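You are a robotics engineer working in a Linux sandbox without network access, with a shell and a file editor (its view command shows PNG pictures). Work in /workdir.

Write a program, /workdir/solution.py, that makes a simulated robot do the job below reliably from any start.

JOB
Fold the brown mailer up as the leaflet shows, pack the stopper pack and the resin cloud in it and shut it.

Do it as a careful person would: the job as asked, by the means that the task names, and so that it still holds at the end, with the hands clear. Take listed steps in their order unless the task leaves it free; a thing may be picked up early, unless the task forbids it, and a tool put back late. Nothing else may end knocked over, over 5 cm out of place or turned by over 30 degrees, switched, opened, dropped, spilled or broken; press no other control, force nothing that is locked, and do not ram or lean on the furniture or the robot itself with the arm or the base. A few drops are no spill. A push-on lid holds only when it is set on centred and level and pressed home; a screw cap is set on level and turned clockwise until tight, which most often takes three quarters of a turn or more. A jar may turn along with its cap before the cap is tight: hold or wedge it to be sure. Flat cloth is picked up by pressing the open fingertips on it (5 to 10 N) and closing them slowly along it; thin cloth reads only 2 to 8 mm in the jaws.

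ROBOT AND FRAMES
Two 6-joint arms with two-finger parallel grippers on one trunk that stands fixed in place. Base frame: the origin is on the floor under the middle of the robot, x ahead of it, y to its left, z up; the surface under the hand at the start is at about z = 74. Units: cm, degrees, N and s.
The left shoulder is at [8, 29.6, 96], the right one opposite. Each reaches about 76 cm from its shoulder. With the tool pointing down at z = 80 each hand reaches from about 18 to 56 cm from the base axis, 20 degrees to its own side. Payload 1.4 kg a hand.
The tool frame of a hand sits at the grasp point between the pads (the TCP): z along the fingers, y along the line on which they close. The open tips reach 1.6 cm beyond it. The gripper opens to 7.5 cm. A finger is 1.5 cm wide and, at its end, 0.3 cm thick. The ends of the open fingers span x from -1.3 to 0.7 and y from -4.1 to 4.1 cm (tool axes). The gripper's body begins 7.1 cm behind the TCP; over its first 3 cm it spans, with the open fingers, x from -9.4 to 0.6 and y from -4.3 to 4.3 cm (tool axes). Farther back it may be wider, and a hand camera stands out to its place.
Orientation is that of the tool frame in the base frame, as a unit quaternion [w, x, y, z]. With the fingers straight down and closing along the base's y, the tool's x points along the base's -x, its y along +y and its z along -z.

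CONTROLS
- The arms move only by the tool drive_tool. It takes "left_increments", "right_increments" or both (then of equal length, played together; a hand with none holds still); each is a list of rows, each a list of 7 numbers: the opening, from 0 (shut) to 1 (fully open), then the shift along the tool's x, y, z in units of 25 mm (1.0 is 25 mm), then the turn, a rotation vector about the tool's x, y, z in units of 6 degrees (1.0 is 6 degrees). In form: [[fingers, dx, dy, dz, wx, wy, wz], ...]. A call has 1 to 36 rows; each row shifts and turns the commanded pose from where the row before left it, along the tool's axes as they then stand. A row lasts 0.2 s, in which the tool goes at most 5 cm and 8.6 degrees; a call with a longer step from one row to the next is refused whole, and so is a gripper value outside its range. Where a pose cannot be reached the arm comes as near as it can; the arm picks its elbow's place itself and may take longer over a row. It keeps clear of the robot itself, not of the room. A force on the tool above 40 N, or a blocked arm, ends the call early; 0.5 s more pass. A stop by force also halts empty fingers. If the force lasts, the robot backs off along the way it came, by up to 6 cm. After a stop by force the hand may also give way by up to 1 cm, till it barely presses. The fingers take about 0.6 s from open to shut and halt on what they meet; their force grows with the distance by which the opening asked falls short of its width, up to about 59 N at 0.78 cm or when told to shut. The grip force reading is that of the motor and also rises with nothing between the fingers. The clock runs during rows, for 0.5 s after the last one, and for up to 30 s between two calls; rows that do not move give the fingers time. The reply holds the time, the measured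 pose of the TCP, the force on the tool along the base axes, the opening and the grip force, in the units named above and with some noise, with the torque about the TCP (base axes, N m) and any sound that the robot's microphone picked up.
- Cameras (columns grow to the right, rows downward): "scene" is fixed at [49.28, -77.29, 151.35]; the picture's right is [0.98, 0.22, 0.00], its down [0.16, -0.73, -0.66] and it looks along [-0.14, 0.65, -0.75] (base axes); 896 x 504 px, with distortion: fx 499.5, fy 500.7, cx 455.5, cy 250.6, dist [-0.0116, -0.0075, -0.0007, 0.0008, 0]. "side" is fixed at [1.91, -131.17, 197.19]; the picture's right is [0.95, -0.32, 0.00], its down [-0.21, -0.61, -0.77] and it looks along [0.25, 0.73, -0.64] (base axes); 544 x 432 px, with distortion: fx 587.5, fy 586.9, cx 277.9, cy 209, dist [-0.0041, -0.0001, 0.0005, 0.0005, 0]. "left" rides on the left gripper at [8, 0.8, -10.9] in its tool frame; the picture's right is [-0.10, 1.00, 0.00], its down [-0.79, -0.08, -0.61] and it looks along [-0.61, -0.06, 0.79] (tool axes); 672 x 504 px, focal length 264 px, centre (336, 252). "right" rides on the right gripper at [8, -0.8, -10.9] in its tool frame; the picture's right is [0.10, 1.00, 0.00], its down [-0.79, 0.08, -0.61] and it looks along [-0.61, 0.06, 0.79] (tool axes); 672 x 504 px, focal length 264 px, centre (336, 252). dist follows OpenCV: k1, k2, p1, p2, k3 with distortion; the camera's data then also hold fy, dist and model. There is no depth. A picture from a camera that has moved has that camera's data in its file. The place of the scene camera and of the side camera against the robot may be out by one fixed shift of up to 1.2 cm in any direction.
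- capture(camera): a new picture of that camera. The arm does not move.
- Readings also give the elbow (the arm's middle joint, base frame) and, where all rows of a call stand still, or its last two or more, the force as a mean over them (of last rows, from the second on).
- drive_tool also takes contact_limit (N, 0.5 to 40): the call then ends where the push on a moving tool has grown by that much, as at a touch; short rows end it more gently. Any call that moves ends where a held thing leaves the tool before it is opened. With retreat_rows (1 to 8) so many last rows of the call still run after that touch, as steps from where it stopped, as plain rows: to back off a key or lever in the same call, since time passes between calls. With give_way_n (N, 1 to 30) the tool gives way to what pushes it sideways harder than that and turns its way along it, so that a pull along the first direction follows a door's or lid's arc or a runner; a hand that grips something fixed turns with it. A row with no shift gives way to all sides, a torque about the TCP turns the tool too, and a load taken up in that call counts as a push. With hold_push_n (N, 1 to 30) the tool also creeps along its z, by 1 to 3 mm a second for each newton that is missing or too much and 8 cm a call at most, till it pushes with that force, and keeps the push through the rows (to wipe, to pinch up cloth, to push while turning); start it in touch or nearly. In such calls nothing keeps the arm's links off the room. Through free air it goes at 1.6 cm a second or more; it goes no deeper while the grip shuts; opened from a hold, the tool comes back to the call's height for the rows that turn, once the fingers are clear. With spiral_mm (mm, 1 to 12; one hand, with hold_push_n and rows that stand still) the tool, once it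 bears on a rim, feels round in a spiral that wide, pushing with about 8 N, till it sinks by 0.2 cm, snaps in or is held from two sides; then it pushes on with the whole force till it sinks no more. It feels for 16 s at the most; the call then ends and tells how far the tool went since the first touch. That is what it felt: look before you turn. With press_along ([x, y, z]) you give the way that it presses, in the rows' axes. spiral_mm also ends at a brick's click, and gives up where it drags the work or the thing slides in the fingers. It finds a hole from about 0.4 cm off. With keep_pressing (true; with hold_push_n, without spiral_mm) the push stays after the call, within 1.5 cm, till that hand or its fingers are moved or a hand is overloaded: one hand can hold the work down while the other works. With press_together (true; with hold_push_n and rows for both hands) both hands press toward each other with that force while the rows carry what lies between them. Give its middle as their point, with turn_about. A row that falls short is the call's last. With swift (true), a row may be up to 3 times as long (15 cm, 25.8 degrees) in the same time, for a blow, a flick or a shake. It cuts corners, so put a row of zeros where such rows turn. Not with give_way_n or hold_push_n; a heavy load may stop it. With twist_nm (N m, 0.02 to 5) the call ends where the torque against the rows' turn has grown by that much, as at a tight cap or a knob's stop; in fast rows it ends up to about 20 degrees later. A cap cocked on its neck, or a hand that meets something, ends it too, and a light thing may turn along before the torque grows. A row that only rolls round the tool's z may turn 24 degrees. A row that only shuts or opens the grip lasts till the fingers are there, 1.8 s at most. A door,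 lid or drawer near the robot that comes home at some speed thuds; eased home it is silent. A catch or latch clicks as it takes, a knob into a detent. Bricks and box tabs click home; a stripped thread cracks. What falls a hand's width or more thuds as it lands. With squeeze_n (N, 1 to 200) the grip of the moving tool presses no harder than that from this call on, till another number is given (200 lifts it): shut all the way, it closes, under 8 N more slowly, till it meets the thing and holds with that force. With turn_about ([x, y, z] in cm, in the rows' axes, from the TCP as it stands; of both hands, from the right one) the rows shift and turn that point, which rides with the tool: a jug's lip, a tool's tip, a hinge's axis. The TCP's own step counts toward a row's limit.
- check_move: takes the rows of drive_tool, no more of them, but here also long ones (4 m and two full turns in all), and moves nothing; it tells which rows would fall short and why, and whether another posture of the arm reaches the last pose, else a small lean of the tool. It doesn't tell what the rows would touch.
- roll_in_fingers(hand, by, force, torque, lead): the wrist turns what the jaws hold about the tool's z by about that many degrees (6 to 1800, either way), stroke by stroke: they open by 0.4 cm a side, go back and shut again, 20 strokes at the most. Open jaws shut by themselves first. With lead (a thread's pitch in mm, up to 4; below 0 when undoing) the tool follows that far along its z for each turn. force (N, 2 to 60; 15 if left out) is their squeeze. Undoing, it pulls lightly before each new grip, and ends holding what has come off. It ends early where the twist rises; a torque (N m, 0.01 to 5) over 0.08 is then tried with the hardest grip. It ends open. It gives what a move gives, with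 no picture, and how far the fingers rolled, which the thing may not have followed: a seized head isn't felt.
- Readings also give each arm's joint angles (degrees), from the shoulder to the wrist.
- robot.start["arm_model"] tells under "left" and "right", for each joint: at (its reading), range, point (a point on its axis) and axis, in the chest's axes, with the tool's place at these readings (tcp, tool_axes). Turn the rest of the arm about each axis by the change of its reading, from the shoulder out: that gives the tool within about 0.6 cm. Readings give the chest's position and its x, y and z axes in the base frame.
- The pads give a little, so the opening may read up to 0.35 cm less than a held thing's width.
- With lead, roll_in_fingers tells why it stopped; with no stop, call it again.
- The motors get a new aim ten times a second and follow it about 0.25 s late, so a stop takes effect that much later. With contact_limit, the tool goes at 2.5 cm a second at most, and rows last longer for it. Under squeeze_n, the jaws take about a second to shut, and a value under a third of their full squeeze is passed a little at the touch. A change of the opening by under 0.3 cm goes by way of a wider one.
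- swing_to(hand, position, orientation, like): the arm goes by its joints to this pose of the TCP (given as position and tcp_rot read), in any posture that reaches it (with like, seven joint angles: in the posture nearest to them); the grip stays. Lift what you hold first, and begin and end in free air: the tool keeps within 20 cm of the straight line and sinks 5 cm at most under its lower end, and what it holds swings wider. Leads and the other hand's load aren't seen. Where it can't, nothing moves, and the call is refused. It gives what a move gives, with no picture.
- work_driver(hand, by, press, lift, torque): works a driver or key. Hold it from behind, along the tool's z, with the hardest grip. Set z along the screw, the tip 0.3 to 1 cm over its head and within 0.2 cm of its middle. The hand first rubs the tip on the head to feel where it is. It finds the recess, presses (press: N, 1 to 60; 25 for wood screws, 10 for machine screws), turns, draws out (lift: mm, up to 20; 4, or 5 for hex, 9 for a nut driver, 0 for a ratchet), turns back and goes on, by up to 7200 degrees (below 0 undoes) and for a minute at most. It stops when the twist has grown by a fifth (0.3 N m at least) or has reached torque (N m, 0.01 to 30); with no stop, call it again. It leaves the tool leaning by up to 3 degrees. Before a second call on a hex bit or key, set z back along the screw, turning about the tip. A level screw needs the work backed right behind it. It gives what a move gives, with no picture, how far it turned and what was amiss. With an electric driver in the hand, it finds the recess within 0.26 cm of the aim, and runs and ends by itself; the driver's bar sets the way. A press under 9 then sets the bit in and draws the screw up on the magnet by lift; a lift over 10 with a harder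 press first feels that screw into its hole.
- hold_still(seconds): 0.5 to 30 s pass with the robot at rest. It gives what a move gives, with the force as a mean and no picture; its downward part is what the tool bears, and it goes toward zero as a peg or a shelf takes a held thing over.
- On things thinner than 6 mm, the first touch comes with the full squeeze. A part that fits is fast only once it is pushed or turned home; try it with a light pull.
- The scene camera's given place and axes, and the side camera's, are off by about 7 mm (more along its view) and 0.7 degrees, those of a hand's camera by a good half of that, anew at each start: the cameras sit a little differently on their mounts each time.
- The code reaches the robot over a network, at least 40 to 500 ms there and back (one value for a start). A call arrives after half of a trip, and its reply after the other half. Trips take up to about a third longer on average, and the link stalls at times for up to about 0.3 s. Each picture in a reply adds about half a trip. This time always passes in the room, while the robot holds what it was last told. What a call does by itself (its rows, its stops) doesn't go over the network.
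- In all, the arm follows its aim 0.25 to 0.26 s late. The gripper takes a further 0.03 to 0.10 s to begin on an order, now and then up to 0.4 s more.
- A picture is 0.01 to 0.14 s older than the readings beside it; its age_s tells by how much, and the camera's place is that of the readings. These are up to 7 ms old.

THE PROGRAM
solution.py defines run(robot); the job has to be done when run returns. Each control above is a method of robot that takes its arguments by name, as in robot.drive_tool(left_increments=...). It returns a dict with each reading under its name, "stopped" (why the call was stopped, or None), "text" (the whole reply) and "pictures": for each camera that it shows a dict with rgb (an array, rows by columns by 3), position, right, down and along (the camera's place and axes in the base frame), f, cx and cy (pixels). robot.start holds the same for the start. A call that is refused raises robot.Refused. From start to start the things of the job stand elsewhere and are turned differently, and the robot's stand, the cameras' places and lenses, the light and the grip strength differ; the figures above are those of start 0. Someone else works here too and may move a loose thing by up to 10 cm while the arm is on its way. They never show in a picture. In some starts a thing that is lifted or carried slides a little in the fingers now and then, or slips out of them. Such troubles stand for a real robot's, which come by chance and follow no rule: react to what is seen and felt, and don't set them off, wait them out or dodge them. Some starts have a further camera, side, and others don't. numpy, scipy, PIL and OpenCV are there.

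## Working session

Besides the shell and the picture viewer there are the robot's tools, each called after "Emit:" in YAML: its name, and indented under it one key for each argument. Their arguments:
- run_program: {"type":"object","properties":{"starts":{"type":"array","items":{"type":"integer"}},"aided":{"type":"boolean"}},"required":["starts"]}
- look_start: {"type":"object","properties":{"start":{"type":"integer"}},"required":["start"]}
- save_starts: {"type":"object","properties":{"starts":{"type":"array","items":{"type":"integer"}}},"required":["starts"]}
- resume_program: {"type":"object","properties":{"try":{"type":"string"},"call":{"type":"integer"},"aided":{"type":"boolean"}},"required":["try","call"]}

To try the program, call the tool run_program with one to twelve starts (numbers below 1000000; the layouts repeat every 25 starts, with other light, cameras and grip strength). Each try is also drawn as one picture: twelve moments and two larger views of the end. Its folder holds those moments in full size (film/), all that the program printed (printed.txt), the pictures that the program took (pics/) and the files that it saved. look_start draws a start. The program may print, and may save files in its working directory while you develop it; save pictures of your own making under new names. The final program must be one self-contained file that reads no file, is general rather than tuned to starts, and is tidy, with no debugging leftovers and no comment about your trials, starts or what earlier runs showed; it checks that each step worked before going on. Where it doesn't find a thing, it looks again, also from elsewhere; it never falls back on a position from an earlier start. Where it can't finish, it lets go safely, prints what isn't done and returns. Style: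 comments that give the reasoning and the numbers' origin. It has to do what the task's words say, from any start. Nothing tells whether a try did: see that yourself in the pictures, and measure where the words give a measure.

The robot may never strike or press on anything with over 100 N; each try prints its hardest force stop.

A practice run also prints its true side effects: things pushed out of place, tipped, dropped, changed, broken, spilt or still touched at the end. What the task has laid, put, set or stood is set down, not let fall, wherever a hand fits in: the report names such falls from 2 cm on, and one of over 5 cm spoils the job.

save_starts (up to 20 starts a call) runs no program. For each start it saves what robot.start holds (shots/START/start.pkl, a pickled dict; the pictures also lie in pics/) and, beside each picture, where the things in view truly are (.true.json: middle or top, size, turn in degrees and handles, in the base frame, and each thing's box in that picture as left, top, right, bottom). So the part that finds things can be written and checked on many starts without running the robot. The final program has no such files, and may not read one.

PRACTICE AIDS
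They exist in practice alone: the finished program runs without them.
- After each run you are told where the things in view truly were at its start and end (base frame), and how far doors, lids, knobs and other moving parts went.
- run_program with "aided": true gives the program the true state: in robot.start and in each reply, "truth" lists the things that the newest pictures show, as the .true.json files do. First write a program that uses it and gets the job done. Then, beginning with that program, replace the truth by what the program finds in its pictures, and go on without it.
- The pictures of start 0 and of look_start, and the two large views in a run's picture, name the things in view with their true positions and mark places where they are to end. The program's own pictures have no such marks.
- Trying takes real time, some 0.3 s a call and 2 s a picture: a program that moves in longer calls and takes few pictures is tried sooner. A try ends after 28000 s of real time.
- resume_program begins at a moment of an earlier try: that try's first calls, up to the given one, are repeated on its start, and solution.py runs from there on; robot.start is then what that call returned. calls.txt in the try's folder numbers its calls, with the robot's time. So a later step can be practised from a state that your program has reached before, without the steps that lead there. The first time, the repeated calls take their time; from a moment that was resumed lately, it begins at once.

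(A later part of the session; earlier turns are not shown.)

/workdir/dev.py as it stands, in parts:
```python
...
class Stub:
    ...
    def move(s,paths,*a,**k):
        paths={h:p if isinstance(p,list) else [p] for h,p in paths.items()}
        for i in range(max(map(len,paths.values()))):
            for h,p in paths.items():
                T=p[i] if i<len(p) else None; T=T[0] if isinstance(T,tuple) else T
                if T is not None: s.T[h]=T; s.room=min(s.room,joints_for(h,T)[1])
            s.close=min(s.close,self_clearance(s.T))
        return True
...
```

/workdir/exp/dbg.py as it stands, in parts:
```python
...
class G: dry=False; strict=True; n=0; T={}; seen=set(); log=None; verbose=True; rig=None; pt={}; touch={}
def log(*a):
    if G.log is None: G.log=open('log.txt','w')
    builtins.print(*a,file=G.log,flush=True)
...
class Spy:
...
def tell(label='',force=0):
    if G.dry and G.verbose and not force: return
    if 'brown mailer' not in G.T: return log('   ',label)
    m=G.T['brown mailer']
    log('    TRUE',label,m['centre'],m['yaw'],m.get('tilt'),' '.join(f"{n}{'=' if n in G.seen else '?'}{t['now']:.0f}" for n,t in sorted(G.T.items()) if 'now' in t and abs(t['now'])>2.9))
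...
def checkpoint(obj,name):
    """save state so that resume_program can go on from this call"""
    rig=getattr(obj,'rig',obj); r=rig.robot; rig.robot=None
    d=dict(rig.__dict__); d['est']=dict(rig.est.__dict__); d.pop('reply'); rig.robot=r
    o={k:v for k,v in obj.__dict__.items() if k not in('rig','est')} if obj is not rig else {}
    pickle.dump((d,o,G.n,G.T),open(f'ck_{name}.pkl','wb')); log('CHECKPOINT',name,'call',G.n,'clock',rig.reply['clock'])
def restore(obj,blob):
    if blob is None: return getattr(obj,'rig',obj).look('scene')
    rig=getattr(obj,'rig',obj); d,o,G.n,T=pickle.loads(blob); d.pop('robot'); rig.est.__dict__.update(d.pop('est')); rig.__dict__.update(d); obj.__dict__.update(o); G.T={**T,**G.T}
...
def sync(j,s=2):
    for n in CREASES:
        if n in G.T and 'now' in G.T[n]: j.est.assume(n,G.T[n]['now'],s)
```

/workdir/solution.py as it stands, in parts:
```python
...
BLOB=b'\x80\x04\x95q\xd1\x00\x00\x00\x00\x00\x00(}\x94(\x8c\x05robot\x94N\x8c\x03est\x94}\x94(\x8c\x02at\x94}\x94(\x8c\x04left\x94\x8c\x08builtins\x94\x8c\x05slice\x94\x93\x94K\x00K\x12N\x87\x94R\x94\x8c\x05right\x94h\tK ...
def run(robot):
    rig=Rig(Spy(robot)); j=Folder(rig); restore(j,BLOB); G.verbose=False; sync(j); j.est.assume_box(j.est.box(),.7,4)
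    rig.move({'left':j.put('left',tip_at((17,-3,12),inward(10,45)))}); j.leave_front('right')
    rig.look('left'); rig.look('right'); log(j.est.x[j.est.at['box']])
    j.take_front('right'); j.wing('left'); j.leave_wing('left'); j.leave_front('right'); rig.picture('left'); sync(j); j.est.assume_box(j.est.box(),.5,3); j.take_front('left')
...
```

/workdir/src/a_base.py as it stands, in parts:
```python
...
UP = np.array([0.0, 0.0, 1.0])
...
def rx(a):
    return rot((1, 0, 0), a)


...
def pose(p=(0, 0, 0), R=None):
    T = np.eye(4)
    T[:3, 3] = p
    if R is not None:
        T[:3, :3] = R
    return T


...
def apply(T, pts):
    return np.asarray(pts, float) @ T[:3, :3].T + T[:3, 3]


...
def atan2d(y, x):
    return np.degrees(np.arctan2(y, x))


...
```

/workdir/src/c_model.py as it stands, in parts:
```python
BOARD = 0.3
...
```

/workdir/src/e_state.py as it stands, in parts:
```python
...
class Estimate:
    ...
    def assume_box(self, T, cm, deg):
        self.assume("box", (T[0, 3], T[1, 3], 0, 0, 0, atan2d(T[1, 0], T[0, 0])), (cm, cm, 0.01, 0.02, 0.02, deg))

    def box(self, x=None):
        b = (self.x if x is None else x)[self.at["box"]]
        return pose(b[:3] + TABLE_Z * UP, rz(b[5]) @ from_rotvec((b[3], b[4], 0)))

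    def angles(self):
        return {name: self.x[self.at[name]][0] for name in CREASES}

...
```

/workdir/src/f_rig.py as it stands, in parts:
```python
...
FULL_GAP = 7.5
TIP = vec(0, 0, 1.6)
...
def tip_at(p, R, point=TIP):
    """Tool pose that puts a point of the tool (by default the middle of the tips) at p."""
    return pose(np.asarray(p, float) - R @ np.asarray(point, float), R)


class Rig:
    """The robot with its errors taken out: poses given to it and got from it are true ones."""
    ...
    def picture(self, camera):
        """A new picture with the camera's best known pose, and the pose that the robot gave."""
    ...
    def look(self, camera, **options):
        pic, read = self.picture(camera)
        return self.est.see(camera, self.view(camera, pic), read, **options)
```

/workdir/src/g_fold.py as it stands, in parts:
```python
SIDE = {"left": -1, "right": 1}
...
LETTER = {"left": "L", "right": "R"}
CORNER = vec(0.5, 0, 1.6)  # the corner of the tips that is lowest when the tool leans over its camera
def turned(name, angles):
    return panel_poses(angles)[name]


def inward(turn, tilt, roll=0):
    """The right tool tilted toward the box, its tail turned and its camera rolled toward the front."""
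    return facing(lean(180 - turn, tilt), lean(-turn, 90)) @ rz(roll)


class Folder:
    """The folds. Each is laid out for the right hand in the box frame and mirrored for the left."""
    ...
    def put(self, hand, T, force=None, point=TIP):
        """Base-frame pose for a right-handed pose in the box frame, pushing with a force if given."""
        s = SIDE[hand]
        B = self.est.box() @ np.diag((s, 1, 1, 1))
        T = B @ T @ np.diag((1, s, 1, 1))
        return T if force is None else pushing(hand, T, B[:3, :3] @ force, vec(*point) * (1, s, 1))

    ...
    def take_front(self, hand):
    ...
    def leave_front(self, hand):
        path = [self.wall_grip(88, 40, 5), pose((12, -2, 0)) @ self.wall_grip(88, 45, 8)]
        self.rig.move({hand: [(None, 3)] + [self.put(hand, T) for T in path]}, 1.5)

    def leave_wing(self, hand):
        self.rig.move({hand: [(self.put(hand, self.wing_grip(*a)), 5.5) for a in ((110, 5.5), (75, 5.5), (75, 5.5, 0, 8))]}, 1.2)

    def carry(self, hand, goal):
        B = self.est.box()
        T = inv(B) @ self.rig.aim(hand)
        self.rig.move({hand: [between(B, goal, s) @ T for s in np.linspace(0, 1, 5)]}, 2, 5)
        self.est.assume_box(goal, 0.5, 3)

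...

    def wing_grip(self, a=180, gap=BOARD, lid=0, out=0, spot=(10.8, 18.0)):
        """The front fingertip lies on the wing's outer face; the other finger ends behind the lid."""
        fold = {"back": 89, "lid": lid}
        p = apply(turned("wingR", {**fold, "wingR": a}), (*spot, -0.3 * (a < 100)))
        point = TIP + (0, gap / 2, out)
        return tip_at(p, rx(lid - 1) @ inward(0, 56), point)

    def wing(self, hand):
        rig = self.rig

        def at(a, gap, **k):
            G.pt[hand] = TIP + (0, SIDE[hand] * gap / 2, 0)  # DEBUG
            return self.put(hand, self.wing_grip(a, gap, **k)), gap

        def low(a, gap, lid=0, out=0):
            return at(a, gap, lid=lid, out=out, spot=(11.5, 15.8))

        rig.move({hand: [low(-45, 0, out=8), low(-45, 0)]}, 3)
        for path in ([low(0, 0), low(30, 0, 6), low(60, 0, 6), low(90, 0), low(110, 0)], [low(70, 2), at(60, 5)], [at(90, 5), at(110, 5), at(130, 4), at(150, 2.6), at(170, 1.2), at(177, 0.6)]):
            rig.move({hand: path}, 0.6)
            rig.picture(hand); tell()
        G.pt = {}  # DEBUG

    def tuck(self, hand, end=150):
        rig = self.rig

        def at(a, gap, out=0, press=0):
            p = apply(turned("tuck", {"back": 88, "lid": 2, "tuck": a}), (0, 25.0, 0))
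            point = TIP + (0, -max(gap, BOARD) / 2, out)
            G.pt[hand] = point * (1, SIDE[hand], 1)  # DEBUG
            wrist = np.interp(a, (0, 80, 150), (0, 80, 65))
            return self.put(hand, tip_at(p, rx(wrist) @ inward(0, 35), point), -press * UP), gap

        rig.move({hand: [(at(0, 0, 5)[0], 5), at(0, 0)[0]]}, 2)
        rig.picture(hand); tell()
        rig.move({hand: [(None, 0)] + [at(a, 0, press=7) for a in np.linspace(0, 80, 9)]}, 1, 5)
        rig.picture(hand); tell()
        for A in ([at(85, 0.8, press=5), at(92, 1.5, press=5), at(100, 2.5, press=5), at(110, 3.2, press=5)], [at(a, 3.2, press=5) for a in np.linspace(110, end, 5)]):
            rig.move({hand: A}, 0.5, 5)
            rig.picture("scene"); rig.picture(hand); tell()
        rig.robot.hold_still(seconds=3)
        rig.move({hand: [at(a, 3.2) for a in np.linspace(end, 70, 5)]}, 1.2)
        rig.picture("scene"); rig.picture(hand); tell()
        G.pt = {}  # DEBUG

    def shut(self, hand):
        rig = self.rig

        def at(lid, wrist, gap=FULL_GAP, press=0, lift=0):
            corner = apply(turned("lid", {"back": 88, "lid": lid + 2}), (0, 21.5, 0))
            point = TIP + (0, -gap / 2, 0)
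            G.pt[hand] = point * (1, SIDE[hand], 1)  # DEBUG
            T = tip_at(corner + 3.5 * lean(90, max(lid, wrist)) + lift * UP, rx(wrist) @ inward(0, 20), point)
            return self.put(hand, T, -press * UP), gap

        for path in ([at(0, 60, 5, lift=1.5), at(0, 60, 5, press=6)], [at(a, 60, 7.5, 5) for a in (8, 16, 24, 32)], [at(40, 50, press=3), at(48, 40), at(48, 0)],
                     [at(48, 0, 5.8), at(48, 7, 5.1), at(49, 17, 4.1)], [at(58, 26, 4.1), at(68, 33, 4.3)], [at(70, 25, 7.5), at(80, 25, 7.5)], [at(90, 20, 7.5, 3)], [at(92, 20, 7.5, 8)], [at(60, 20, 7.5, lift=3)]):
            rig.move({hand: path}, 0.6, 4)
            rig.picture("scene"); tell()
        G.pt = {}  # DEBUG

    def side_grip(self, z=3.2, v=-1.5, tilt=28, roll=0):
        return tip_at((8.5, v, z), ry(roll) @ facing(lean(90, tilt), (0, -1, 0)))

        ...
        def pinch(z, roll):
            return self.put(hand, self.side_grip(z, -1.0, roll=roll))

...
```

```bash
cd /workdir && ./lg
```

```text
[43.58 2.02 -0. 0. -0. -89.67]
  [43.5, 1.7, 74.1] -90.0 0 back?84 backEL?89 backER=89 front=88 frontEL=89 frontER=89 innerL?101 innerR=96 outerL=90 outerR=90 topL=78 topR=83 wingR=22
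  [42.6, 1.4, 74.2] -90.0 0 front=91 lid=13 wingL=21
  [42.7, 2.1, 74.4] -89.0 1 back=91 lid=4
  [43.1, 1.3, 74.2] -91.0 0 wingL=18
344 fit left 86 239 back=92 backEL=90 backER=90 front=91 frontEL=89 frontER=89 innerL=100 innerR=96 lid=2 outerL=90 outerR=89 topL=79 topR=83 wingL=18 wingR=23
  [39.1, -2.8, 74.1] -69.0 0
  [33.2, -5.7, 74.7] -87.0 5 wingR=20
  [33.2, -5.7, 74.7] -87.0 4
  [33.2, -5.7, 74.6] -87.0 4
356 fit right 27 206 back=90 backEL=90 backER=90 front=92 frontEL=90 frontER=90 innerL=100 innerR=96 outerL=90 outerR=89 topL=79 topR=83 wingR=20
357 fit left 20 220 back=93 backEL=90 backER=90 front=91 frontEL=90 frontER=89 innerL=100 innerR=96 outerL=90 outerR=90 topL=79 topR=83 wingL=1 wingR=20 | [33.3, -5.7, 74.1] -88.0 0
CHECKPOINT w call 357 clock 552.9
358 r [12.01 4.81 25.16] e [0.01 -0.19 0.16] F [2 -7 -3] g 5.52
359 r [0.1 5.08 20.28] e [0.1 -0.44 0.29] F [0 1 2] g 5.02 | [33.3, -5.7, 74.1] -88.0 0
361 r [0.11 1.37 15.69] e [-0.16 -0.11 0.67] F [0 -1 5] g 0.0
361 >> the right wrist leant on something, up to 13 N | [34.8, -5.3, 74.1] -84.0 0 innerL=95 innerR=88 lid=44 topL=84 topR=92 tuck=10 wingL=-7 wingR=13
363 r [0.31 1.51 14.52] e [0.09 -0.12 0.71] F [2 -2 1] g 3.23 | [35.1, -5.3, 74.1] -84.0 0 innerR=86 lid=51 tuck=6 wingL=-12 wingR=7
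366 r [0.24 2.93 12.39] e [-0.06 -0.04 0.52] F [1 -3 3] g 3.23 | [35.4, -5.4, 74.2] -84.0 0 lid=48 wingL=-10 wingR=9
370 r [0.12 1.94 17.77] e [0.12 -0.13 -0.02] F [-2 0 -5] g 3.23 | [35.2, -5.3, 75.4] -84.0 15 lid=30 wingR=19 | [35.2, -5.3, 75.4] -84.0 15
CHECKPOINT t call 373 clock 573.7
```

```bash
cd /workdir && r=$(./last) && ls $r | grep jpg | tr '\n' ' ' && ./mont v/a.jpg 3 440 $r/p33[5-9]_left.jpg $r/p34[0-4]_left.jpg
```

```text
f328_left.jpg f329_right.jpg f331_right.jpg f344_left.jpg f356_right.jpg f357_left.jpg p328_left.jpg p329_right.jpg p331_right.jpg p335_left.jpg p337_left.jpg p339_left.jpg p342_left.jpg p344_left.jpg p348_right.jpg p350_right.jpg p352_right.jpg p355_right.jpg p356_right.jpg p357_left.jpg p360_right.jpg p362_right.jpg p364_scene.jpg p365_right.jpg p367_scene.jpg p368_right.jpg p371_scene.jpg p372_right.jpg p373_left.jpg 
```

View /workdir/v/a.jpg

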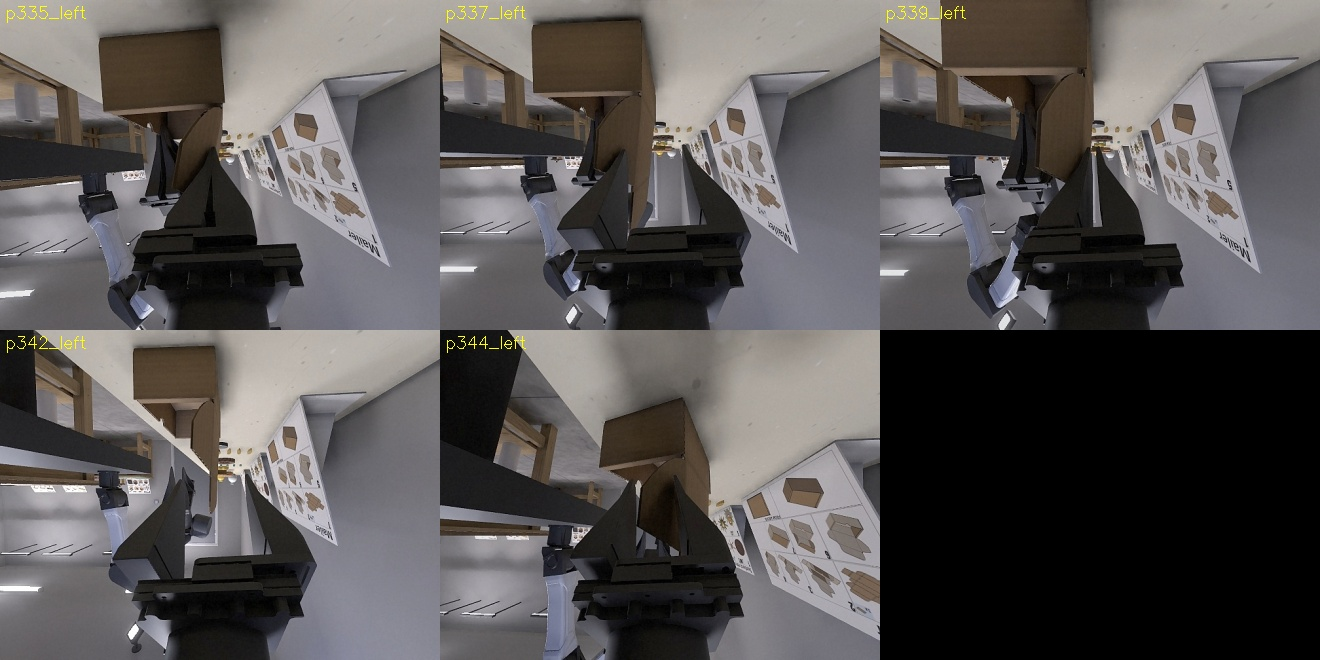

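```bash
cd /workdir && python3 - <<'E'
s=open('src/g_fold.py').read()
i=s.index("    def leave_wing("); k=s.index("    def carry(")
s=s[:i]+s[k:]
i=s.index("    def wing_grip("); k=s.index("    def tuck(")
new='''    def wing(self, hand):
        rig = self.rig

        def at(a, gap, out=0):
            give = np.interp(a, (90, 110, 140, 178), (0, 0.4, 1.3, 2.4))
            p = apply(turned("wingR", {"back": 87, "wingR": a}), (11.0, 15.9, 0)) + (0, give, 0)
            point = TIP + (0, -max(gap, BOARD) / 2, out)
            G.pt[hand] = point * (1, SIDE[hand], 1)  # DEBUG
            return self.put(hand, tip_at(p, rx(-3) @ inward(min(a, 80), 60), point)), gap

        a0 = self.est.angles()["wing" + LETTER[hand]]
        rig.move({hand: [(at(a0, 0, 6)[0], 5), at(a0, 0)[0]]}, 2)
        rig.picture(hand); tell()
        rig.move({hand: [(None, 0)] + [at(a, 0) for a in np.linspace(a0, 80, 9)]}, 1, 6)
        rig.picture(hand); tell()
        for A in ([at(85, 0.8), at(92, 1.5), at(100, 2.2), at(110, 2.6)], [at(a, 2.6) for a in np.linspace(110, 178, 6)]):
            rig.move({hand: A}, 0.5, 5)
            rig.picture(hand); tell()
        rig.move({hand: [at(a, 2.6) for a in np.linspace(178, 80, 6)] + [at(80, 2.6, 5)]}, 1.2)
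        rig.picture(hand); tell()
        G.pt = {}  # DEBUG

'''
open('src/g_fold.py','w').write(s[:i]+new+s[k:])
E
cat >> exp/dbg.py <<'E'
def need(n,lo,hi=999):
    if not lo<=G.T[n]['now']<=hi and not (G.dry and not hasattr(G,'O')): log('NEED',n); raise SystemExit
E
cat > exp/e2.py <<'E'
def run(robot):
    rig=Rig(Spy(robot)); j=Folder(rig); restore(j,BLOB)
    j.take_front('right'); j.wing('left'); j.leave_front('right'); j.take_front('left')
    j.wing('right')
E
./mk exp/e2.py; A=front:86,back:86,front_ear:89,back_ear:89,outer:90,top:90,inner:90; ./sm x=43 y=2 yaw=-90 ang=$A
```

```text
2 | 43.1 2.1 74.1 -90 0  front=89
4 Lf-:wingL=30 Lf+:wingL=30 | 43.2 2.0 74.1 -90 0  wingL=80
5 Lf-:wingL=3 Lf+:wingL=4 | 43.2 1.9 74.1 -90 0  back=83 wingL=89
6 Lf+:wingL=4 | 43.7 1.8 74.2 -91 0  back=77 lid=-9 wingL=156
7 Lf+:wingL=4 | 43.4 1.9 74.2 -91 0  wingL=85
12 Rf-:wingR=33 Rf+:wingR=34 | 43.6 1.9 74.1 -90 0  back=87 wingR=80
13 Rf-:wingR=4 Rf+:wingR=3 | 43.7 2.0 74.1 -90 0  back=83 wingR=88
14 Rf-:wingR=4 | 43.9 2.1 74.2 -89 0  back=77 wingR=158
15 Rf-:wingR=4 | 43.8 2.0 74.1 -90 0  wingR=86
sim 50 s in 14
```

```bash
cd /workdir && cat > exp/e1.py <<'E'
def run(robot):
    rig=Rig(Spy(robot)); j=Folder(rig); restore(j,BLOB); G.verbose=False; sync(j); j.est.assume_box(j.est.box(),.7,4)
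    def off(h): rig.move({h:j.put(h,tip_at((17,-3,13),inward(10,50)))},3)
    def see(h): rig.picture(h); sync(j); j.est.assume_box(j.est.box(),.5,3); rig.look(h); tell()
    off('left'); j.leave_front('right'); see('left')
    j.take_front('right'); G.verbose=True; j.wing('left'); G.verbose=False; off('left'); see('left'); need('wingL',70); j.leave_front('right'); j.take_front('left')
    j.wing('right'); off('right'); j.leave_front('left'); see('right'); need('wingR',70); checkpoint(j,'w')
    G.verbose=True
    rig.move({'right':j.put('right',tip_at((12,5,25),inward(0,40)))})
    j.tuck('right'); rig.picture('left'); tell(); checkpoint(j,'t')
E
./mk exp/e1.py runs/049_start15/ck_l2.pkl && ./dry
```

```text
!! close 333 1.2
!! close 334 1.2
!! close 342 1.0
!! close 343 1.0
dry ok 72 s 352 calls
```

Emit:
resume_program:
  try: "049_start15"
  call: 325
  aided: true

```text
start 15: the program ran to its end; ended at 565 s after 40 calls; force stops 0; side effects: none; picture: runs/051_start15/film.png
truly, at the start (base frame, cm): brown mailer middle [39.1, 11.0, 74.2], turned -71.0 degrees; stopper pack middle [43.8, -23.3, 75.0], turned 85.0 degrees; brown mailer inside top [39.4, 11.1, 74.3], turned -71.0 degrees; resin cloud middle [51.0, 46.2, 74.9], turned 49.0 degrees; brown mailer right front ear middle [34.9, -1.8, 74.2], turned to -0.0 degrees (shut 90.0, open 0.0); brown mailer right wall top middle [44.1, -3.6, 74.2], turned to -0.0 degrees (shut 90.0, open 0.0); brown mailer right inner wall middle [45.2, -6.9, 74.2], turned to -0.0 degrees (shut 90.0, open 0.0); brown mailer right outer wall middle [43.0, -0.4, 74.2], turned to 0.0 degrees (shut 90.0, open 0.0); brown mailer left front ear middle [27.8, 18.5, 74.2], turned to -0.0 degrees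 (shut 90.0, open 0.0); brown mailer front wall middle [31.2, 8.3, 74.2], turned to -0.0 degrees (shut 90.0, open 0.0); brown mailer left outer wall middle [35.1, 22.3, 74.2], turned to 0.0 degrees (shut 90.0, open 0.0); brown mailer left wall top middle [34.0, 25.6, 74.2], turned to -0.0 degrees (shut 90.0, open 0.0); brown mailer left inner wall middle [32.9, 28.8, 74.2], turned to -0.0 degrees (shut 90.0, open 0.0); brown mailer right back ear middle [50.3, 3.5, 74.2], turned to -0.0 degrees (shut 90.0, open 0.0); brown mailer left back ear middle [43.3, 23.8, 74.2], turned to -0.0 degrees (shut 90.0, open 0.0); brown mailer back wall middle [46.9, 13.7, 74.2], turned to -0.0 degrees (shut 90.0, open 0.0)
truly, at the end (base frame, cm): brown mailer middle [44.3, 1.9, 74.1], turned -88.0 degrees; stopper pack middle [44.0, -21.2, 75.0], turned 84.0 degrees; brown mailer inside top [44.7, 1.9, 74.3], turned -88.0 degrees; resin cloud middle [51.0, 46.2, 74.9], turned 49.0 degrees; brown mailer tuck flap middle [52.2, 2.1, 93.0], turned to 0.0 degrees (shut 90.0, open 0.0); brown mailer left wall top middle [44.1, 10.4, 80.5], turned to 78.2 degrees (shut 90.0, open 0.0); brown mailer right lid wing middle [49.0, -5.6, 85.7], turned to 92.5 degrees (shut 90.0, open 0.0); brown mailer lid middle [51.1, 2.1, 85.3], turned to -0.5 degrees (shut 90.0, open 0.0); brown mailer left lid wing middle [48.7, 10.4, 85.6], turned to 73.3 degrees (shut 90.0, open 0.0); brown mailer left outer wall middle [44.1, 10.7, 77.3], turned to 89.7 degrees (shut 90.0, open 0.0); brown mailer left inner wall middle [44.1, 10.0, 77.5], turned to 101.0 degrees (shut 90.0, open 0.0); brown mailer left back ear middle [47.4, 10.5, 77.4], turned to 89.4 degrees (shut 90.0, open 0.0); brown mailer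 right wall top middle [44.6, -6.6, 80.5], turned to 82.9 degrees (shut 90.0, open 0.0); brown mailer front wall middle [39.3, 1.7, 77.3], turned to 91.2 degrees (shut 90.0, open 0.0); brown mailer right back ear middle [47.9, -6.5, 77.4], turned to 89.6 degrees (shut 90.0, open 0.0); brown mailer right inner wall middle [44.6, -6.3, 77.5], turned to 96.4 degrees (shut 90.0, open 0.0)
truly, parts that move: brown mailer right front ear turns from 90 (shut) to 0 (open) degrees: -0 at the start, -0 to 89.5 on the way, 89.5 at the end; brown mailer right wall top turns from 90 (shut) to 0 (open) degrees: -0 at the start, -0 to 82.9 on the way, 82.9 at the end; brown mailer right inner wall turns from 90 (shut) to 0 (open) degrees: -0 at the start, -0 to 96.5 on the way, 96.4 at the end; brown mailer right outer wall turns from 90 (shut) to 0 (open) degrees: 0 at the start, 0 to 89.6 on the way, 89.6 at the end; brown mailer left front ear turns from 90 (shut) to 0 (open) degrees: -0 at the start, -0 to 89.5 on the way, 89.5 at the end; brown mailer front wall turns from 90 (shut) to 0 (open) degrees: -0 at the start, -0 to 91.2 on the way, 91.2 at the end; brown mailer left outer wall turns from 90 (shut) to 0 (open) degrees: 0 at the start, 0 to 89.7 on the way, 89.7 at the end; brown mailer left wall top turns from 90 (shut) to 0 (open) degrees: -0 at the start, -0 to 78.2 on the way, 78.2 at the end
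```

```bash
cd /workdir && ./lg
```

```text
 | [43.5, 1.8, 74.1] -90.0 0 back?84 backEL=89 backER=89 front=88 frontEL?89 frontER=89 innerL=101 innerR=96 outerL=90 outerR=90 topL=78 topR=83 wingR=22 | [43.5, 1.8, 74.1] -90.0 0
333 l [-11.45 5.37 10.34] e [-0.45 -0.42 -0.54] F [-1 1 0] g 4.98 | [43.7, 2.0, 74.2] -90.0 1
335 l [-8.43 2.2 10.88] e [-0.01 -0.29 -0.18] F [-1 -3 0] g 0.21 | [43.5, 1.9, 74.2] -90.0 1 back=87 wingL=80
337 l [-7.57 2.79 10.65] e [-0.85 -0.17 -0.4 ] F [-6 -4 2] g 2.6 | [43.7, 1.6, 74.2] -91.0 0 wingL=87
!! close 339 1.2
339 l [-5.38 7.34 10.12] e [-0.97 -0.5 -0.78] F [-4 -8 3] g 2.62 | [44.6, 1.4, 74.2] -93.0 1 back=82 lid=-11 wingL=137
!! close 341 1.3
341 l [-8.69 2.34 10.83] e [-0.27 -0.16 -0.22] F [3 4 -2] g 2.6
  [44.3, 1.5, 74.2] -92.0 0 wingL=73
  [44.3, 1.6, 74.2] -91.0 0
  [44.2, 1.6, 74.1] -91.0 0
  [43.9, 1.5, 74.2] -90.0 1 front=91
  [43.8, 1.6, 74.2] -90.0 0 lid=4 wingR=80
  [44.0, 1.8, 74.2] -89.0 1 wingR=98
!! close 356 1.0 | [44.5, 1.9, 74.2] -88.0 1 lid=-9 wingR=172
!! close 358 1.2 | [44.4, 1.9, 74.2] -88.0 1 wingR=92 | [44.3, 1.9, 74.1] -88.0 0
CHECKPOINT w call 363 clock 560.4
364 r [12.07 4.76 25.13] e [0.07 -0.24 0.13] F [1 -10 -4] g 2.58
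!! unreachable 365 right -4.2 [27. 59. -76. 90. 30. -59.]
365 r [3.81 5.26 24.13] e [3.81 -0.26 4.13] F [-1 2 1] g 4.96
365 >> right hand out of reach, approached as far as the arm can: row 5 (row 5: joint 4 at its end (1 is at the shoulder); short by 0.9 cm and 1.0 degrees)
```

```bash
cd /workdir && python3 - <<'E'
s=open('src/g_fold.py').read()
s=s.replace('''    def tuck(self''','''    def pinch_wing(self, hand):
        def at(u, v, gap):
            point = TIP + (0, gap / 2, 0)
            G.pt[hand] = point * (1, SIDE[hand], 1)  # DEBUG
            return self.put(hand, tip_at((u, v, 13), rx(-2) @ inward(0, 58), point)), gap

        for path, step in (([at(14, 2.7, 6)], 3), ([at(7, 2.5, 5.5), at(5, 2.8, 5)], 0.8), ([at(4.2, 3.8, 3.3), at(4.4, 5.0, 0.6), None], 0.5),
                           ([at(5, 3, 5), at(8, 2.3, 6), at(14, 2.3, 6)], 1.2)):
            self.rig.move({hand: path}, step)
            self.rig.picture(hand); tell()
        G.pt = {}  # DEBUG

    def tuck(self''',1)
s=s.replace("wrist = np.interp(a, (0, 80, 150), (0, 80, 65))","wrist = np.interp(a, (15, 80, 150), (15, 80, 65))")
s=s.replace("[(None, 0)] + [at(a, 0, press=7) for a in np.linspace(0, 80, 9)]","[at(5, 0.9), at(15, 0), None] + [at(a, 0, press=7) for a in np.linspace(15, 80, 8)]")
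s=s.replace('''        def at(lid, wrist, gap=FULL_GAP, press=0, lift=0):''','''        def at(lid, wrist, gap=FULL_GAP, press=0, lift=0, e=2.3):''').replace("corner + 3.5 * lean","corner + e * lean").replace("(0, 21.5, 0))","(0, 21.6, -0.3))").replace("inward(0, 20), point)","inward(0, 10), point)")
i=s.index("        for path in ([at(0, 60, 5, lift"); k=s.index("            rig.move({hand: path}, 0.6, 4)")
s=s[:i]+'''        for path in ([at(0, 60, 5, lift=1.5), at(0, 60, 5, press=5)], [at(a, 60, 7.5, 4) for a in (8, 16, 24, 32)], [at(40, 50), at(50, 40), at(50, 0)],
                     [at(50, 0, 5.2), at(50, 7, 4.6), at(51, 20, 3.7)], [at(58, 28, 3.7), at(70, 36, 3.9)], [at(72, 25, 6.5), at(80, 10, 6.5)], [at(88, 0, 5, 3)], [at(90, 0, 5, 10)], [at(60, 0, 7.5, lift=3)]):
'''+s[k:]
open('src/g_fold.py','w').write(s)
E
cat > exp/e2.py <<'E'
def run(robot):
    rig=Rig(Spy(robot)); j=Folder(rig); restore(j,BLOB)
    j.shut('right')
E
./mk exp/e2.py; ./sm x=43 y=2 yaw=-90 load=t;  ./show 180,3,10,0,0,11 9 10 11 12 13 14
cat > exp/e1.py <<'E'
def run(robot):
    rig=Rig(Spy(robot)); j=Folder(rig); restore(j,BLOB); G.verbose=False
    def off(h): rig.move({h:j.put(h,tip_at((17,-3,13),inward(10,50)))},3)
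    def see(h): rig.picture(h); sync(j); j.est.assume_box(j.est.box(),.5,3); rig.look(h); tell()
    j.take_front('right'); G.verbose=True; j.pinch_wing('left'); G.verbose=False; off('left'); j.leave_front('right'); see('left'); see('right'); need('wingL',80); checkpoint(j,'w')
    G.verbose=True
    rig.move({'right':j.put('right',tip_at((12,5,25),rx(15)@inward(0,40)))})
    j.tuck('right'); rig.picture('left'); tell(); checkpoint(j,'t')
E
./mk exp/e1.py runs/051_start15/ck_w.pkl && ./dry
```

```text
7 Rf-:tuck=6 | 44.1 2.0 74.1 -90 0 
8 Rf-:tuck=10 Rf-:lid=7 | 44.1 2.1 74.1 -90 0  back=92 lid=24
9 Rf-:lid=6 | 44.1 2.1 74.2 -90 0  lid=44
10 Rf-:lid=3 Rf+:tuck=2 | 43.7 2.1 74.1 -90 0  lid=48 tuck=95
11 Rf-:lid=5 Rf+:tuck=2 | 43.8 2.1 74.2 -90 0  lid=64
12 Rf-:lid=4 Rf+:tuck=1 | 43.8 2.1 74.1 -90 0  lid=72 tuck=80
13 Rf-:lid=3 | 43.5 2.1 74.1 -90 0  front=92 lid=84 tuck=76
14 Rf-:lid=9 |   tuck=65
15 Rf-:lid=10 | 42.5 2.1 74.1 -92 0  front=88 lid=46
sim 22 s in 4

dry ok 32 s 378 calls
```

Emit:
resume_program:
  try: "051_start15"
  call: 363
  aided: true

```text
start 15: the program ran to its end; ended at 603 s after 33 calls; force stops 0; side effects: none; picture: runs/052_start15/film.png
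truly, at the start (base frame, cm): brown mailer middle [39.1, 11.0, 74.2], turned -71.0 degrees; stopper pack middle [43.8, -23.3, 75.0], turned 85.0 degrees; brown mailer inside top [39.4, 11.1, 74.3], turned -71.0 degrees; resin cloud middle [51.0, 46.2, 74.9], turned 49.0 degrees; brown mailer right front ear middle [34.9, -1.8, 74.2], turned to -0.0 degrees (shut 90.0, open 0.0); brown mailer right wall top middle [44.1, -3.6, 74.2], turned to -0.0 degrees (shut 90.0, open 0.0); brown mailer right inner wall middle [45.2, -6.9, 74.2], turned to -0.0 degrees (shut 90.0, open 0.0); brown mailer right outer wall middle [43.0, -0.4, 74.2], turned to 0.0 degrees (shut 90.0, open 0.0); brown mailer left front ear middle [27.8, 18.5, 74.2], turned to -0.0 degrees (shut 90.0, open 0.0); brown mailer front wall middle [31.2, 8.3, 74.2], turned to -0.0 degrees (shut 90.0, open 0.0); brown mailer left outer wall middle [35.1, 22.3, 74.2], turned to 0.0 degrees (shut 90.0, open 0.0); brown mailer left wall top middle [34.0, 25.6, 74.2], turned to -0.0 degrees (shut 90.0, open 0.0); brown mailer left inner wall middle [32.9, 28.8, 74.2], turned to -0.0 degrees (shut 90.0, open 0.0); brown mailer right back ear middle [50.3, 3.5, 74.2], turned to -0.0 degrees (shut 90.0, open 0.0); brown mailer left back ear middle [43.3, 23.8, 74.2], turned to -0.0 degrees (shut 90.0, open 0.0); brown mailer back wall middle [46.9, 13.7, 74.2], turned to -0.0 degrees (shut 90.0, open 0.0)
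truly, at the end (base frame, cm): brown mailer middle [43.8, 3.0, 74.1], turned -88.0 degrees; stopper pack middle [44.0, -21.2, 75.0], turned 84.0 degrees; brown mailer inside top [44.2, 3.0, 74.3], turned -88.0 degrees; resin cloud middle [51.0, 46.2, 74.9], turned 49.0 degrees; brown mailer tuck flap middle [50.4, 3.2, 93.2], turned to 0.4 degrees (shut 90.0, open 0.0); brown mailer lid middle [49.8, 3.2, 85.4], turned to -0.4 degrees (shut 90.0, open 0.0); brown mailer right lid wing middle [47.8, -4.5, 85.6], turned to 92.4 degrees (shut 90.0, open 0.0); brown mailer left lid wing middle [47.2, 10.8, 85.6], turned to 91.1 degrees (shut 90.0, open 0.0); brown mailer right wall top middle [44.1, -5.5, 80.5], turned to 82.9 degrees (shut 90.0, open 0.0); brown mailer left wall top middle [43.4, 11.5, 80.5], turned to 78.2 degrees (shut 90.0, open 0.0); brown mailer left outer wall middle [43.4, 11.8, 77.3], turned to 89.7 degrees (shut 90.0, open 0.0); brown mailer left front ear middle [40.6, 11.4, 77.1], turned to 89.5 degrees (shut 90.0, open 0.0); brown mailer left inner wall middle [43.5, 11.1, 77.5], turned to 101.0 degrees (shut 90.0, open 0.0); brown mailer right inner wall middle [44.1, -5.2, 77.5], turned to 96.4 degrees (shut 90.0, open 0.0); brown mailer back wall middle [49.2, 3.2, 77.3], turned to 85.8 degrees (shut 90.0, open 0.0); brown mailer front wall middle [38.7, 2.8, 77.3], turned to 91.0 degrees (shut 90.0, open 0.0)
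truly, parts that move: brown mailer right front ear turns from 90 (shut) to 0 (open) degrees: -0 at the start, -0 to 89.5 on the way, 89.5 at the end; brown mailer right wall top turns from 90 (shut) to 0 (open) degrees: -0 at the start, -0 to 82.9 on the way, 82.9 at the end; brown mailer right inner wall turns from 90 (shut) to 0 (open) degrees: -0 at the start, -0 to 96.5 on the way, 96.4 at the end; brown mailer right outer wall turns from 90 (shut) to 0 (open) degrees: 0 at the start, 0 to 89.6 on the way, 89.6 at the end; brown mailer left front ear turns from 90 (shut) to 0 (open) degrees: -0 at the start, -0 to 89.5 on the way, 89.5 at the end; brown mailer front wall turns from 90 (shut) to 0 (open) degrees: -0 at the start, -0 to 91.2 on the way, 91 at the end; brown mailer left outer wall turns from 90 (shut) to 0 (open) degrees: 0 at the start, 0 to 89.7 on the way, 89.7 at the end; brown mailer left wall top turns from 90 (shut) to 0 (open) degrees: -0 at the start, -0 to 78.2 on the way, 78.2 at the end
```

```bash
cd /workdir && ./lg
```

```text
 | [44.3, 1.9, 74.1] -88.0 0 back=82 backEL?89 backER=90 front=91 frontEL=90 frontER?90 innerL?101 innerR=96 outerL=90 outerR=90 topL=78 topR=83 wingL=73 wingR=92
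367 l [-14.4 2.36 12.73] e [-0.4 -0.34 -0.27] F [1 -6 1] g 5.96 | [44.3, 1.9, 74.2] -88.0 1
369 l [-5.28 2.19 12.69] e [-0.28 -0.11 -0.33] F [-1 -3 -1] g 5.04 | [44.3, 1.9, 74.2] -88.0 1 wingL=124
371 l [-4.87 2.68 12.57] e [-0.47 0.38 -0.52] F [-2 6 0] g 0.65 | [44.3, 1.9, 74.2] -88.0 1 wingL=172
373 l [-14.34 2. 12.73] e [-0.34 -0.3 -0.27] F [1 -5 0] g 6.03 | [44.3, 1.9, 74.2] -88.0 1 back=86 wingL=91 | [44.2, 1.9, 74.1] -88.0 0 | [44.2, 1.9, 74.1] -88.0 0
CHECKPOINT w call 380 clock 581.1
381 r [12.07 4.78 25.07] e [0.07 -0.22 0.07] F [0 -4 -2] g 2.94
382 r [0.06 6.27 21.04] e [0.06 0.75 1.05] F [6 -7 1] g 5.04 | [44.0, 2.8, 74.6] -88.0 5
384 r [0.4 1.39 14.94] e [0.13 -0.07 -0.02] F [0 1 5] g 0.0 | [43.8, 3.0, 74.1] -88.0 0
386 r [0.32 1.62 14.08] e [0.09 0. 0.31] F [2 -2 2] g 3.17 | [43.8, 3.0, 74.1] -88.0 0
389 r [0.43 2.81 11.88] e [0.13 -0.14 0.05] F [2 -2 -3] g 3.17 | [43.8, 3.0, 74.1] -88.0 0
393 r [0.13 1.91 17.89] e [0.13 -0.16 0.1 ] F [-2 1 -4] g 3.17 | [43.8, 3.0, 74.1] -88.0 0 | [43.8, 3.0, 74.1] -88.0 0
CHECKPOINT t call 396 clock 602.7
```

```bash
cd /workdir && python3 - <<'E'
s=open('src/g_fold.py').read()
s=s.replace("rig.move({hand: [(at(0, 0, 5)[0], 5), at(0, 0)[0]]}, 2)","rig.move({hand: [(pose(4.5 * UP) @ at(-15, 0)[0], 7), at(-15, 0)[0]]}, 2)")
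s=s.replace("at(51, 20, 3.7)], [at(58, 28, 3.7), at(70, 36, 3.9)]","at(51, 22, 3.0)], [at(58, 28, 3.0), at(70, 36, 3.2)]")
open('src/g_fold.py','w').write(s)
E
./mk exp/e2.py; ./sm x=43 y=2 yaw=-90 load=t;  ./show 180,3,10,0,0,11 9 10 11 12 13 14
cat > exp/e1.py <<'E'
def run(robot):
    rig=Rig(Spy(robot)); j=Folder(rig); restore(j,BLOB)
    def see(h): rig.picture(h); sync(j); j.est.assume_box(j.est.box(),.5,3); rig.look(h); tell()
    rig.move({'right':j.put('right',tip_at((12,5,25),rx(15)@inward(0,40)))})
    j.tuck('right'); see('left'); need('tuck',60); checkpoint(j,'t')
    j.shut('right')
E
./mk exp/e1.py runs/052_start15/ck_w.pkl && ./dry
```

```text
7 Rf-:tuck=6 | 44.1 2.0 74.1 -90 0 
8 Rf-:tuck=10 Rf-:lid=7 | 44.1 2.1 74.1 -90 0  back=92 lid=24
9 Rf-:lid=6 | 44.1 2.1 74.2 -90 0  lid=44
10 Rf-:lid=3 Rf+:tuck=3 | 43.9 2.2 74.1 -90 0  lid=50 tuck=99
11 Rf+:tuck=9 Rf-:lid=5 | 44.0 2.2 74.1 -90 0  front=91 lid=57 tuck=103
12 Rf+:tuck=2 Rf-:lid=3 | 44.1 2.2 74.1 -90 0  front=88 lid=73 tuck=80
13 Rf-:lid=3 | 43.8 2.2 74.1 -90 0  front=92 lid=84 tuck=76
14 Rf-:lid=9 |   tuck=64
15 Rf-:lid=9 | 42.7 2.1 74.1 -92 0  front=88 lid=46
sim 22 s in 2

dry ok 36 s 396 calls
```

View /workdir/v/a.png

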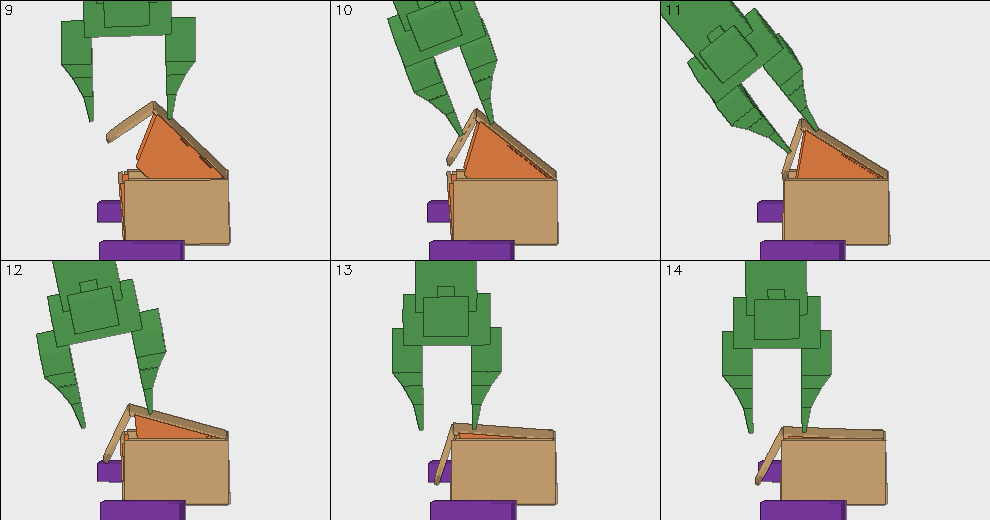

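```bash
cd /workdir && python3 - <<'E'
s=open('src/g_fold.py').read()
i=s.index("        for path in ([at(0, 60, 5, lift"); k=s.index("            rig.move({hand: path}, 0.6, 4)")
s=s[:i]+'''        def pinch(lid, tuck, e=2.8, d=3.0):
            fold = {"back": 90, "lid": lid, "tuck": tuck}
            rear = apply(turned("lid", fold), (0, 21.43 - e, 0))
            front = apply(turned("tuck", fold), (0, 21.43 + d, 0))
            span = rear - front
            return self.put(hand, tip_at((rear + front) / 2, rx(atan2d(span[2], span[1])) @ inward(0, 5))), np.linalg.norm(span)

        for path in ([at(0, 60, 5, lift=1.5), at(0, 60, 5, press=4)], [at(a, 60, 7.5, 4) for a in (8, 16, 24, 32)], [at(40, 50), at(46, 40), pinch(46, 55)],
                     [pinch(46, t) for t in (70, 85, 100, 115, 128)], [pinch(a, 128) for a in (52, 58, 64)] + [pinch(70, 118)], [pinch(74, 90), at(80, 15, 5.5)], [at(88, 0, 5, 3)], [at(90, 0, 5, 12)], [at(60, 0, 7.5, lift=3)]):
'''+s[k:]
s=s.replace("lift=0, e=2.3):","lift=0, e=2.9):").replace("(0, 21.6, -0.3))","(0, 21.55, -0.1))")
open('src/g_fold.py','w').write(s)
E
./mk exp/e2.py; ./sm x=43 y=2 yaw=-90 load=t; ./mk exp/e1.py runs/052_start15/ck_w.pkl && ./dry
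```

```text
7 Rf-:tuck=6 | 44.1 2.0 74.1 -90 0 
8 Rf-:tuck=10 Rf-:lid=8 |   back=92 lid=23
!! unreachable 9 right -14.1 [ 41.  73. -76. 101.  14. -49.]
9 Rf-:lid=30 Rf+:tuck=26 | 41.8 2.9 74.1 -91 0  tuck=112
!! unreachable 10 right -10.7 [ 42.  73. -76.  99.  11. -48.]
10 Rf-:lid=25 Rf+:tuck=25 | 39.4 2.2 74.2 -88 0  lid=11 tuck=126
11 Rf-:lid=26 Rf+:tuck=25 | 40.8 2.4 74.1 -89 0  lid=41 tuck=118
12 Rf-:lid=17 Rf+:tuck=24 | 40.6 2.2 74.1 -88 0  lid=22 tuck=108
13 Rf-:lid=55 Rf+:tuck=24 | 40.0 2.1 74.1 -88 0  lid=7 tuck=116
14 Rf-:lid=12 Rf+:tuck=21 |   tuck=112
15 Rf-:lid=15 Rf+:tuck=10 Rpalm:tuck=9 | 36.1 1.4 74.1 -90 0  back=88 tuck=80
sim 24 s in 5

!! unreachable 390 right -17.7 [ 41.  73. -76. 102.  12. -50.]
!! unreachable 391 right -10.8 [ 42.  72. -76.  99.   9. -49.]
dry ok 39 s 396 calls
```

```bash
cd /workdir && python3 - <<'E'
s=open('src/g_fold.py').read()
s=s.replace("at(46, 40), pinch(46, 55)],","at(48, 40), at(48, 4)],").replace("[pinch(46, t) for t in (70, 85, 100, 115, 128)]","[pinch(48, t) for t in (85, 100, 115, 128)]").replace("e=2.8, d=3.0","e=2.6, d=2.9").replace("e=2.9):","e=2.7):")
open('src/g_fold.py','w').write(s)
E
sed -i "s/    j.shut('right')/    rig.look('left'); j.shut('right')/" exp/e2.py; ./mk exp/e2.py; ./sm x=43 y=2 yaw=-90 load=t; ./mk exp/e1.py runs/052_start15/ck_w.pkl && ./dry
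```

```text
7 Rf-:tuck=4 | 44.1 2.0 74.1 -90 0 
8 Rf-:tuck=8 Rf-:lid=7 | 44.1 2.1 74.1 -90 0  back=92 lid=22
9 Rf-:lid=74 | 43.5 2.1 74.1 -90 0  lid=32
10 Rf-:lid=26 Rf+:tuck=25 | 41.6 2.2 74.2 -90 1  back=84 lid=29 tuck=121
11 Rf-:lid=26 Rf+:tuck=25 | 43.0 2.2 74.1 -90 0  back=87 lid=49 tuck=115
12 Rf-:lid=30 Rf+:tuck=23 | 43.0 2.1 74.8 -89 7  back=83 tuck=104
13 Rf-:lid=38 Rf+:tuck=23 | 42.9 1.7 76.2 -88 24  back=77 lid=72 tuck=88
14 Rf-:lid=39 Rf+:tuck=24 | 42.5 1.3 76.5 -88 28  front=92 tuck=98
15 Rf-:lid=39 Rf+:tuck=24 | 35.6 1.7 75.1 -90 10  front=85 lid=34 tuck=77
sim 24 s in 3

dry ok 38 s 396 calls
```

```bash
cd /workdir && ./show 180,3,10,0,0,11 7 8 9.2 9.4 9.7 9
```

```text
(no output)
```

View /workdir/v/a.png

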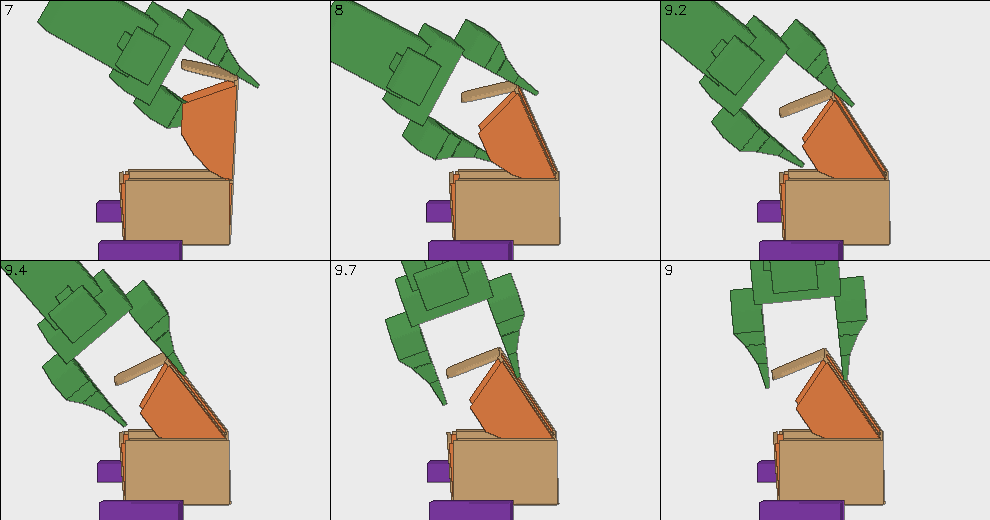

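```bash
cd /workdir && python3 - <<'E'
s=open('src/g_fold.py').read()
i=s.index("    def shut("); k=s.index("    def side_grip(")
s=s[:i]+'''    def crease_lid(self, hand, hold=16):
        rig = self.rig

        def at(lid, tuck, wrist, press=0, more=0, lift=0):
            fold = {"back": 89, "lid": lid, "tuck": tuck}
            corner = apply(turned("lid", fold), (0, 21.43, 0))
            p = apply(turned("tuck", fold), (0, 24.8, 0))
            R = rx(wrist) @ inward(0, 15)
            gap = max((p - corner) @ R[:, 1], BOARD) + more
            point = TIP + (0, gap / 2, 0)
            G.pt[hand] = point * (1, SIDE[hand], 1)  # DEBUG
            return self.put(hand, tip_at(p + lift * UP, R, point), -press * UP), gap * (tuck < 180)

        for path in ([at(0, 65, 25, 0, 2.5, 2.5)], [at(0, t, 22, 4, 1) for t in (75, 90, 105, 120, 135)], [at(6, 150, 20, 5, 0.5), at(13, 165, 20, 5), at(20, 180, 20, 5), None],
                     [at(a, 180, a, 5) for a in np.linspace(20, 72, 7)], None, [at(a, 180, a, 2) for a in np.linspace(72, 40, 5)],
                     [at(40, t, np.interp(t, (100, 180), (15, 40)), 0, m) for t, m in ((165, .2), (150, .5), (130, 1), (110, 1.5), (95, 2))] + [at(40, 95, 15, 0, 2, 5)]):
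            if path is None:
                rig.robot.hold_still(seconds=hold)
                continue
            rig.move({hand: path}, 0.7, 5)
            rig.picture(hand); tell()
        G.pt = {}  # DEBUG

    def shut(self, hand):
        rig = self.rig

        def at(lid, press=0, lift=0):
            p = apply(turned("lid", {"back": 89, "lid": lid}), (0, 19.8, 0))
            return self.put(hand, tip_at(p + lift * UP, rx(10) @ inward(0, 15), CORNER), -press * UP), 0

        for path in ([at(25, lift=2), at(25)], [at(a) for a in (35, 45, 55)], [at(62), at(68)], [at(80), at(88)], [at(91, 6)], [at(91, 16)], [at(80), at(30, lift=2)]):
            rig.move({hand: path}, 0.6, 4)
            rig.picture(hand); tell()

'''+s[k:]
open('src/g_fold.py','w').write(s)
E
sed -i "s/j.shut('right')/j.crease_lid('right'); rig.look('left'); j.shut('right')/" exp/e2.py; ./mk exp/e2.py; ./sm x=43 y=2 yaw=-90 load=t
sed -i "s/j.shut('right')/j.crease_lid('right'); see('left'); checkpoint(j,'c'); j.shut('right')/" exp/e1.py; ./mk exp/e1.py runs/052_start15/ck_w.pkl && ./dry
```

```text
7 Rf+:tuck=0 | 44.1 2.0 74.1 -90 0 
8 Rf+:tuck=2 Rf-:tuck=4 | 44.1 2.0 74.5 -90 4  tuck=121
9 Rf-:tuck=16 Rf+:tuck=4 |   lid=8 tuck=125
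10 Rf-:tuck=17 Rf+:tuck=4 | 49.0 2.4 74.1 -91 0  back=92 lid=64 tuck=85
12 Rf+:tuck=1 | 49.5 2.2 74.1 -90 0  back=83 lid=52
13 Rf+:tuck=0 |   lid=49 tuck=78
!! unreachable 14 right -7.2 [ 37.  68. -76.  81.   6. -53.]
!! unreachable 15 right -0.5 [ 38.  70. -76.  79.   6. -53.]
15 Rf+:lid=1 |   back=90 lid=56
16 Rf+:lid=1 |   lid=65
17 Rf+:lid=2 |   front=91 lid=83 tuck=75
18 Rf+:lid=8 |   lid=86 tuck=63
19 Rf+:lid=19 |   tuck=42
!! unreachable 20 right -3.6 [ 38.  68. -76.  81.   6. -53.]
20 Rf+:lid=17 | 49.5 2.3 74.1 -90 0  back=85 front=88 lid=51 tuck=45
sim 51 s in 9

dry ok 47 s 401 calls
```

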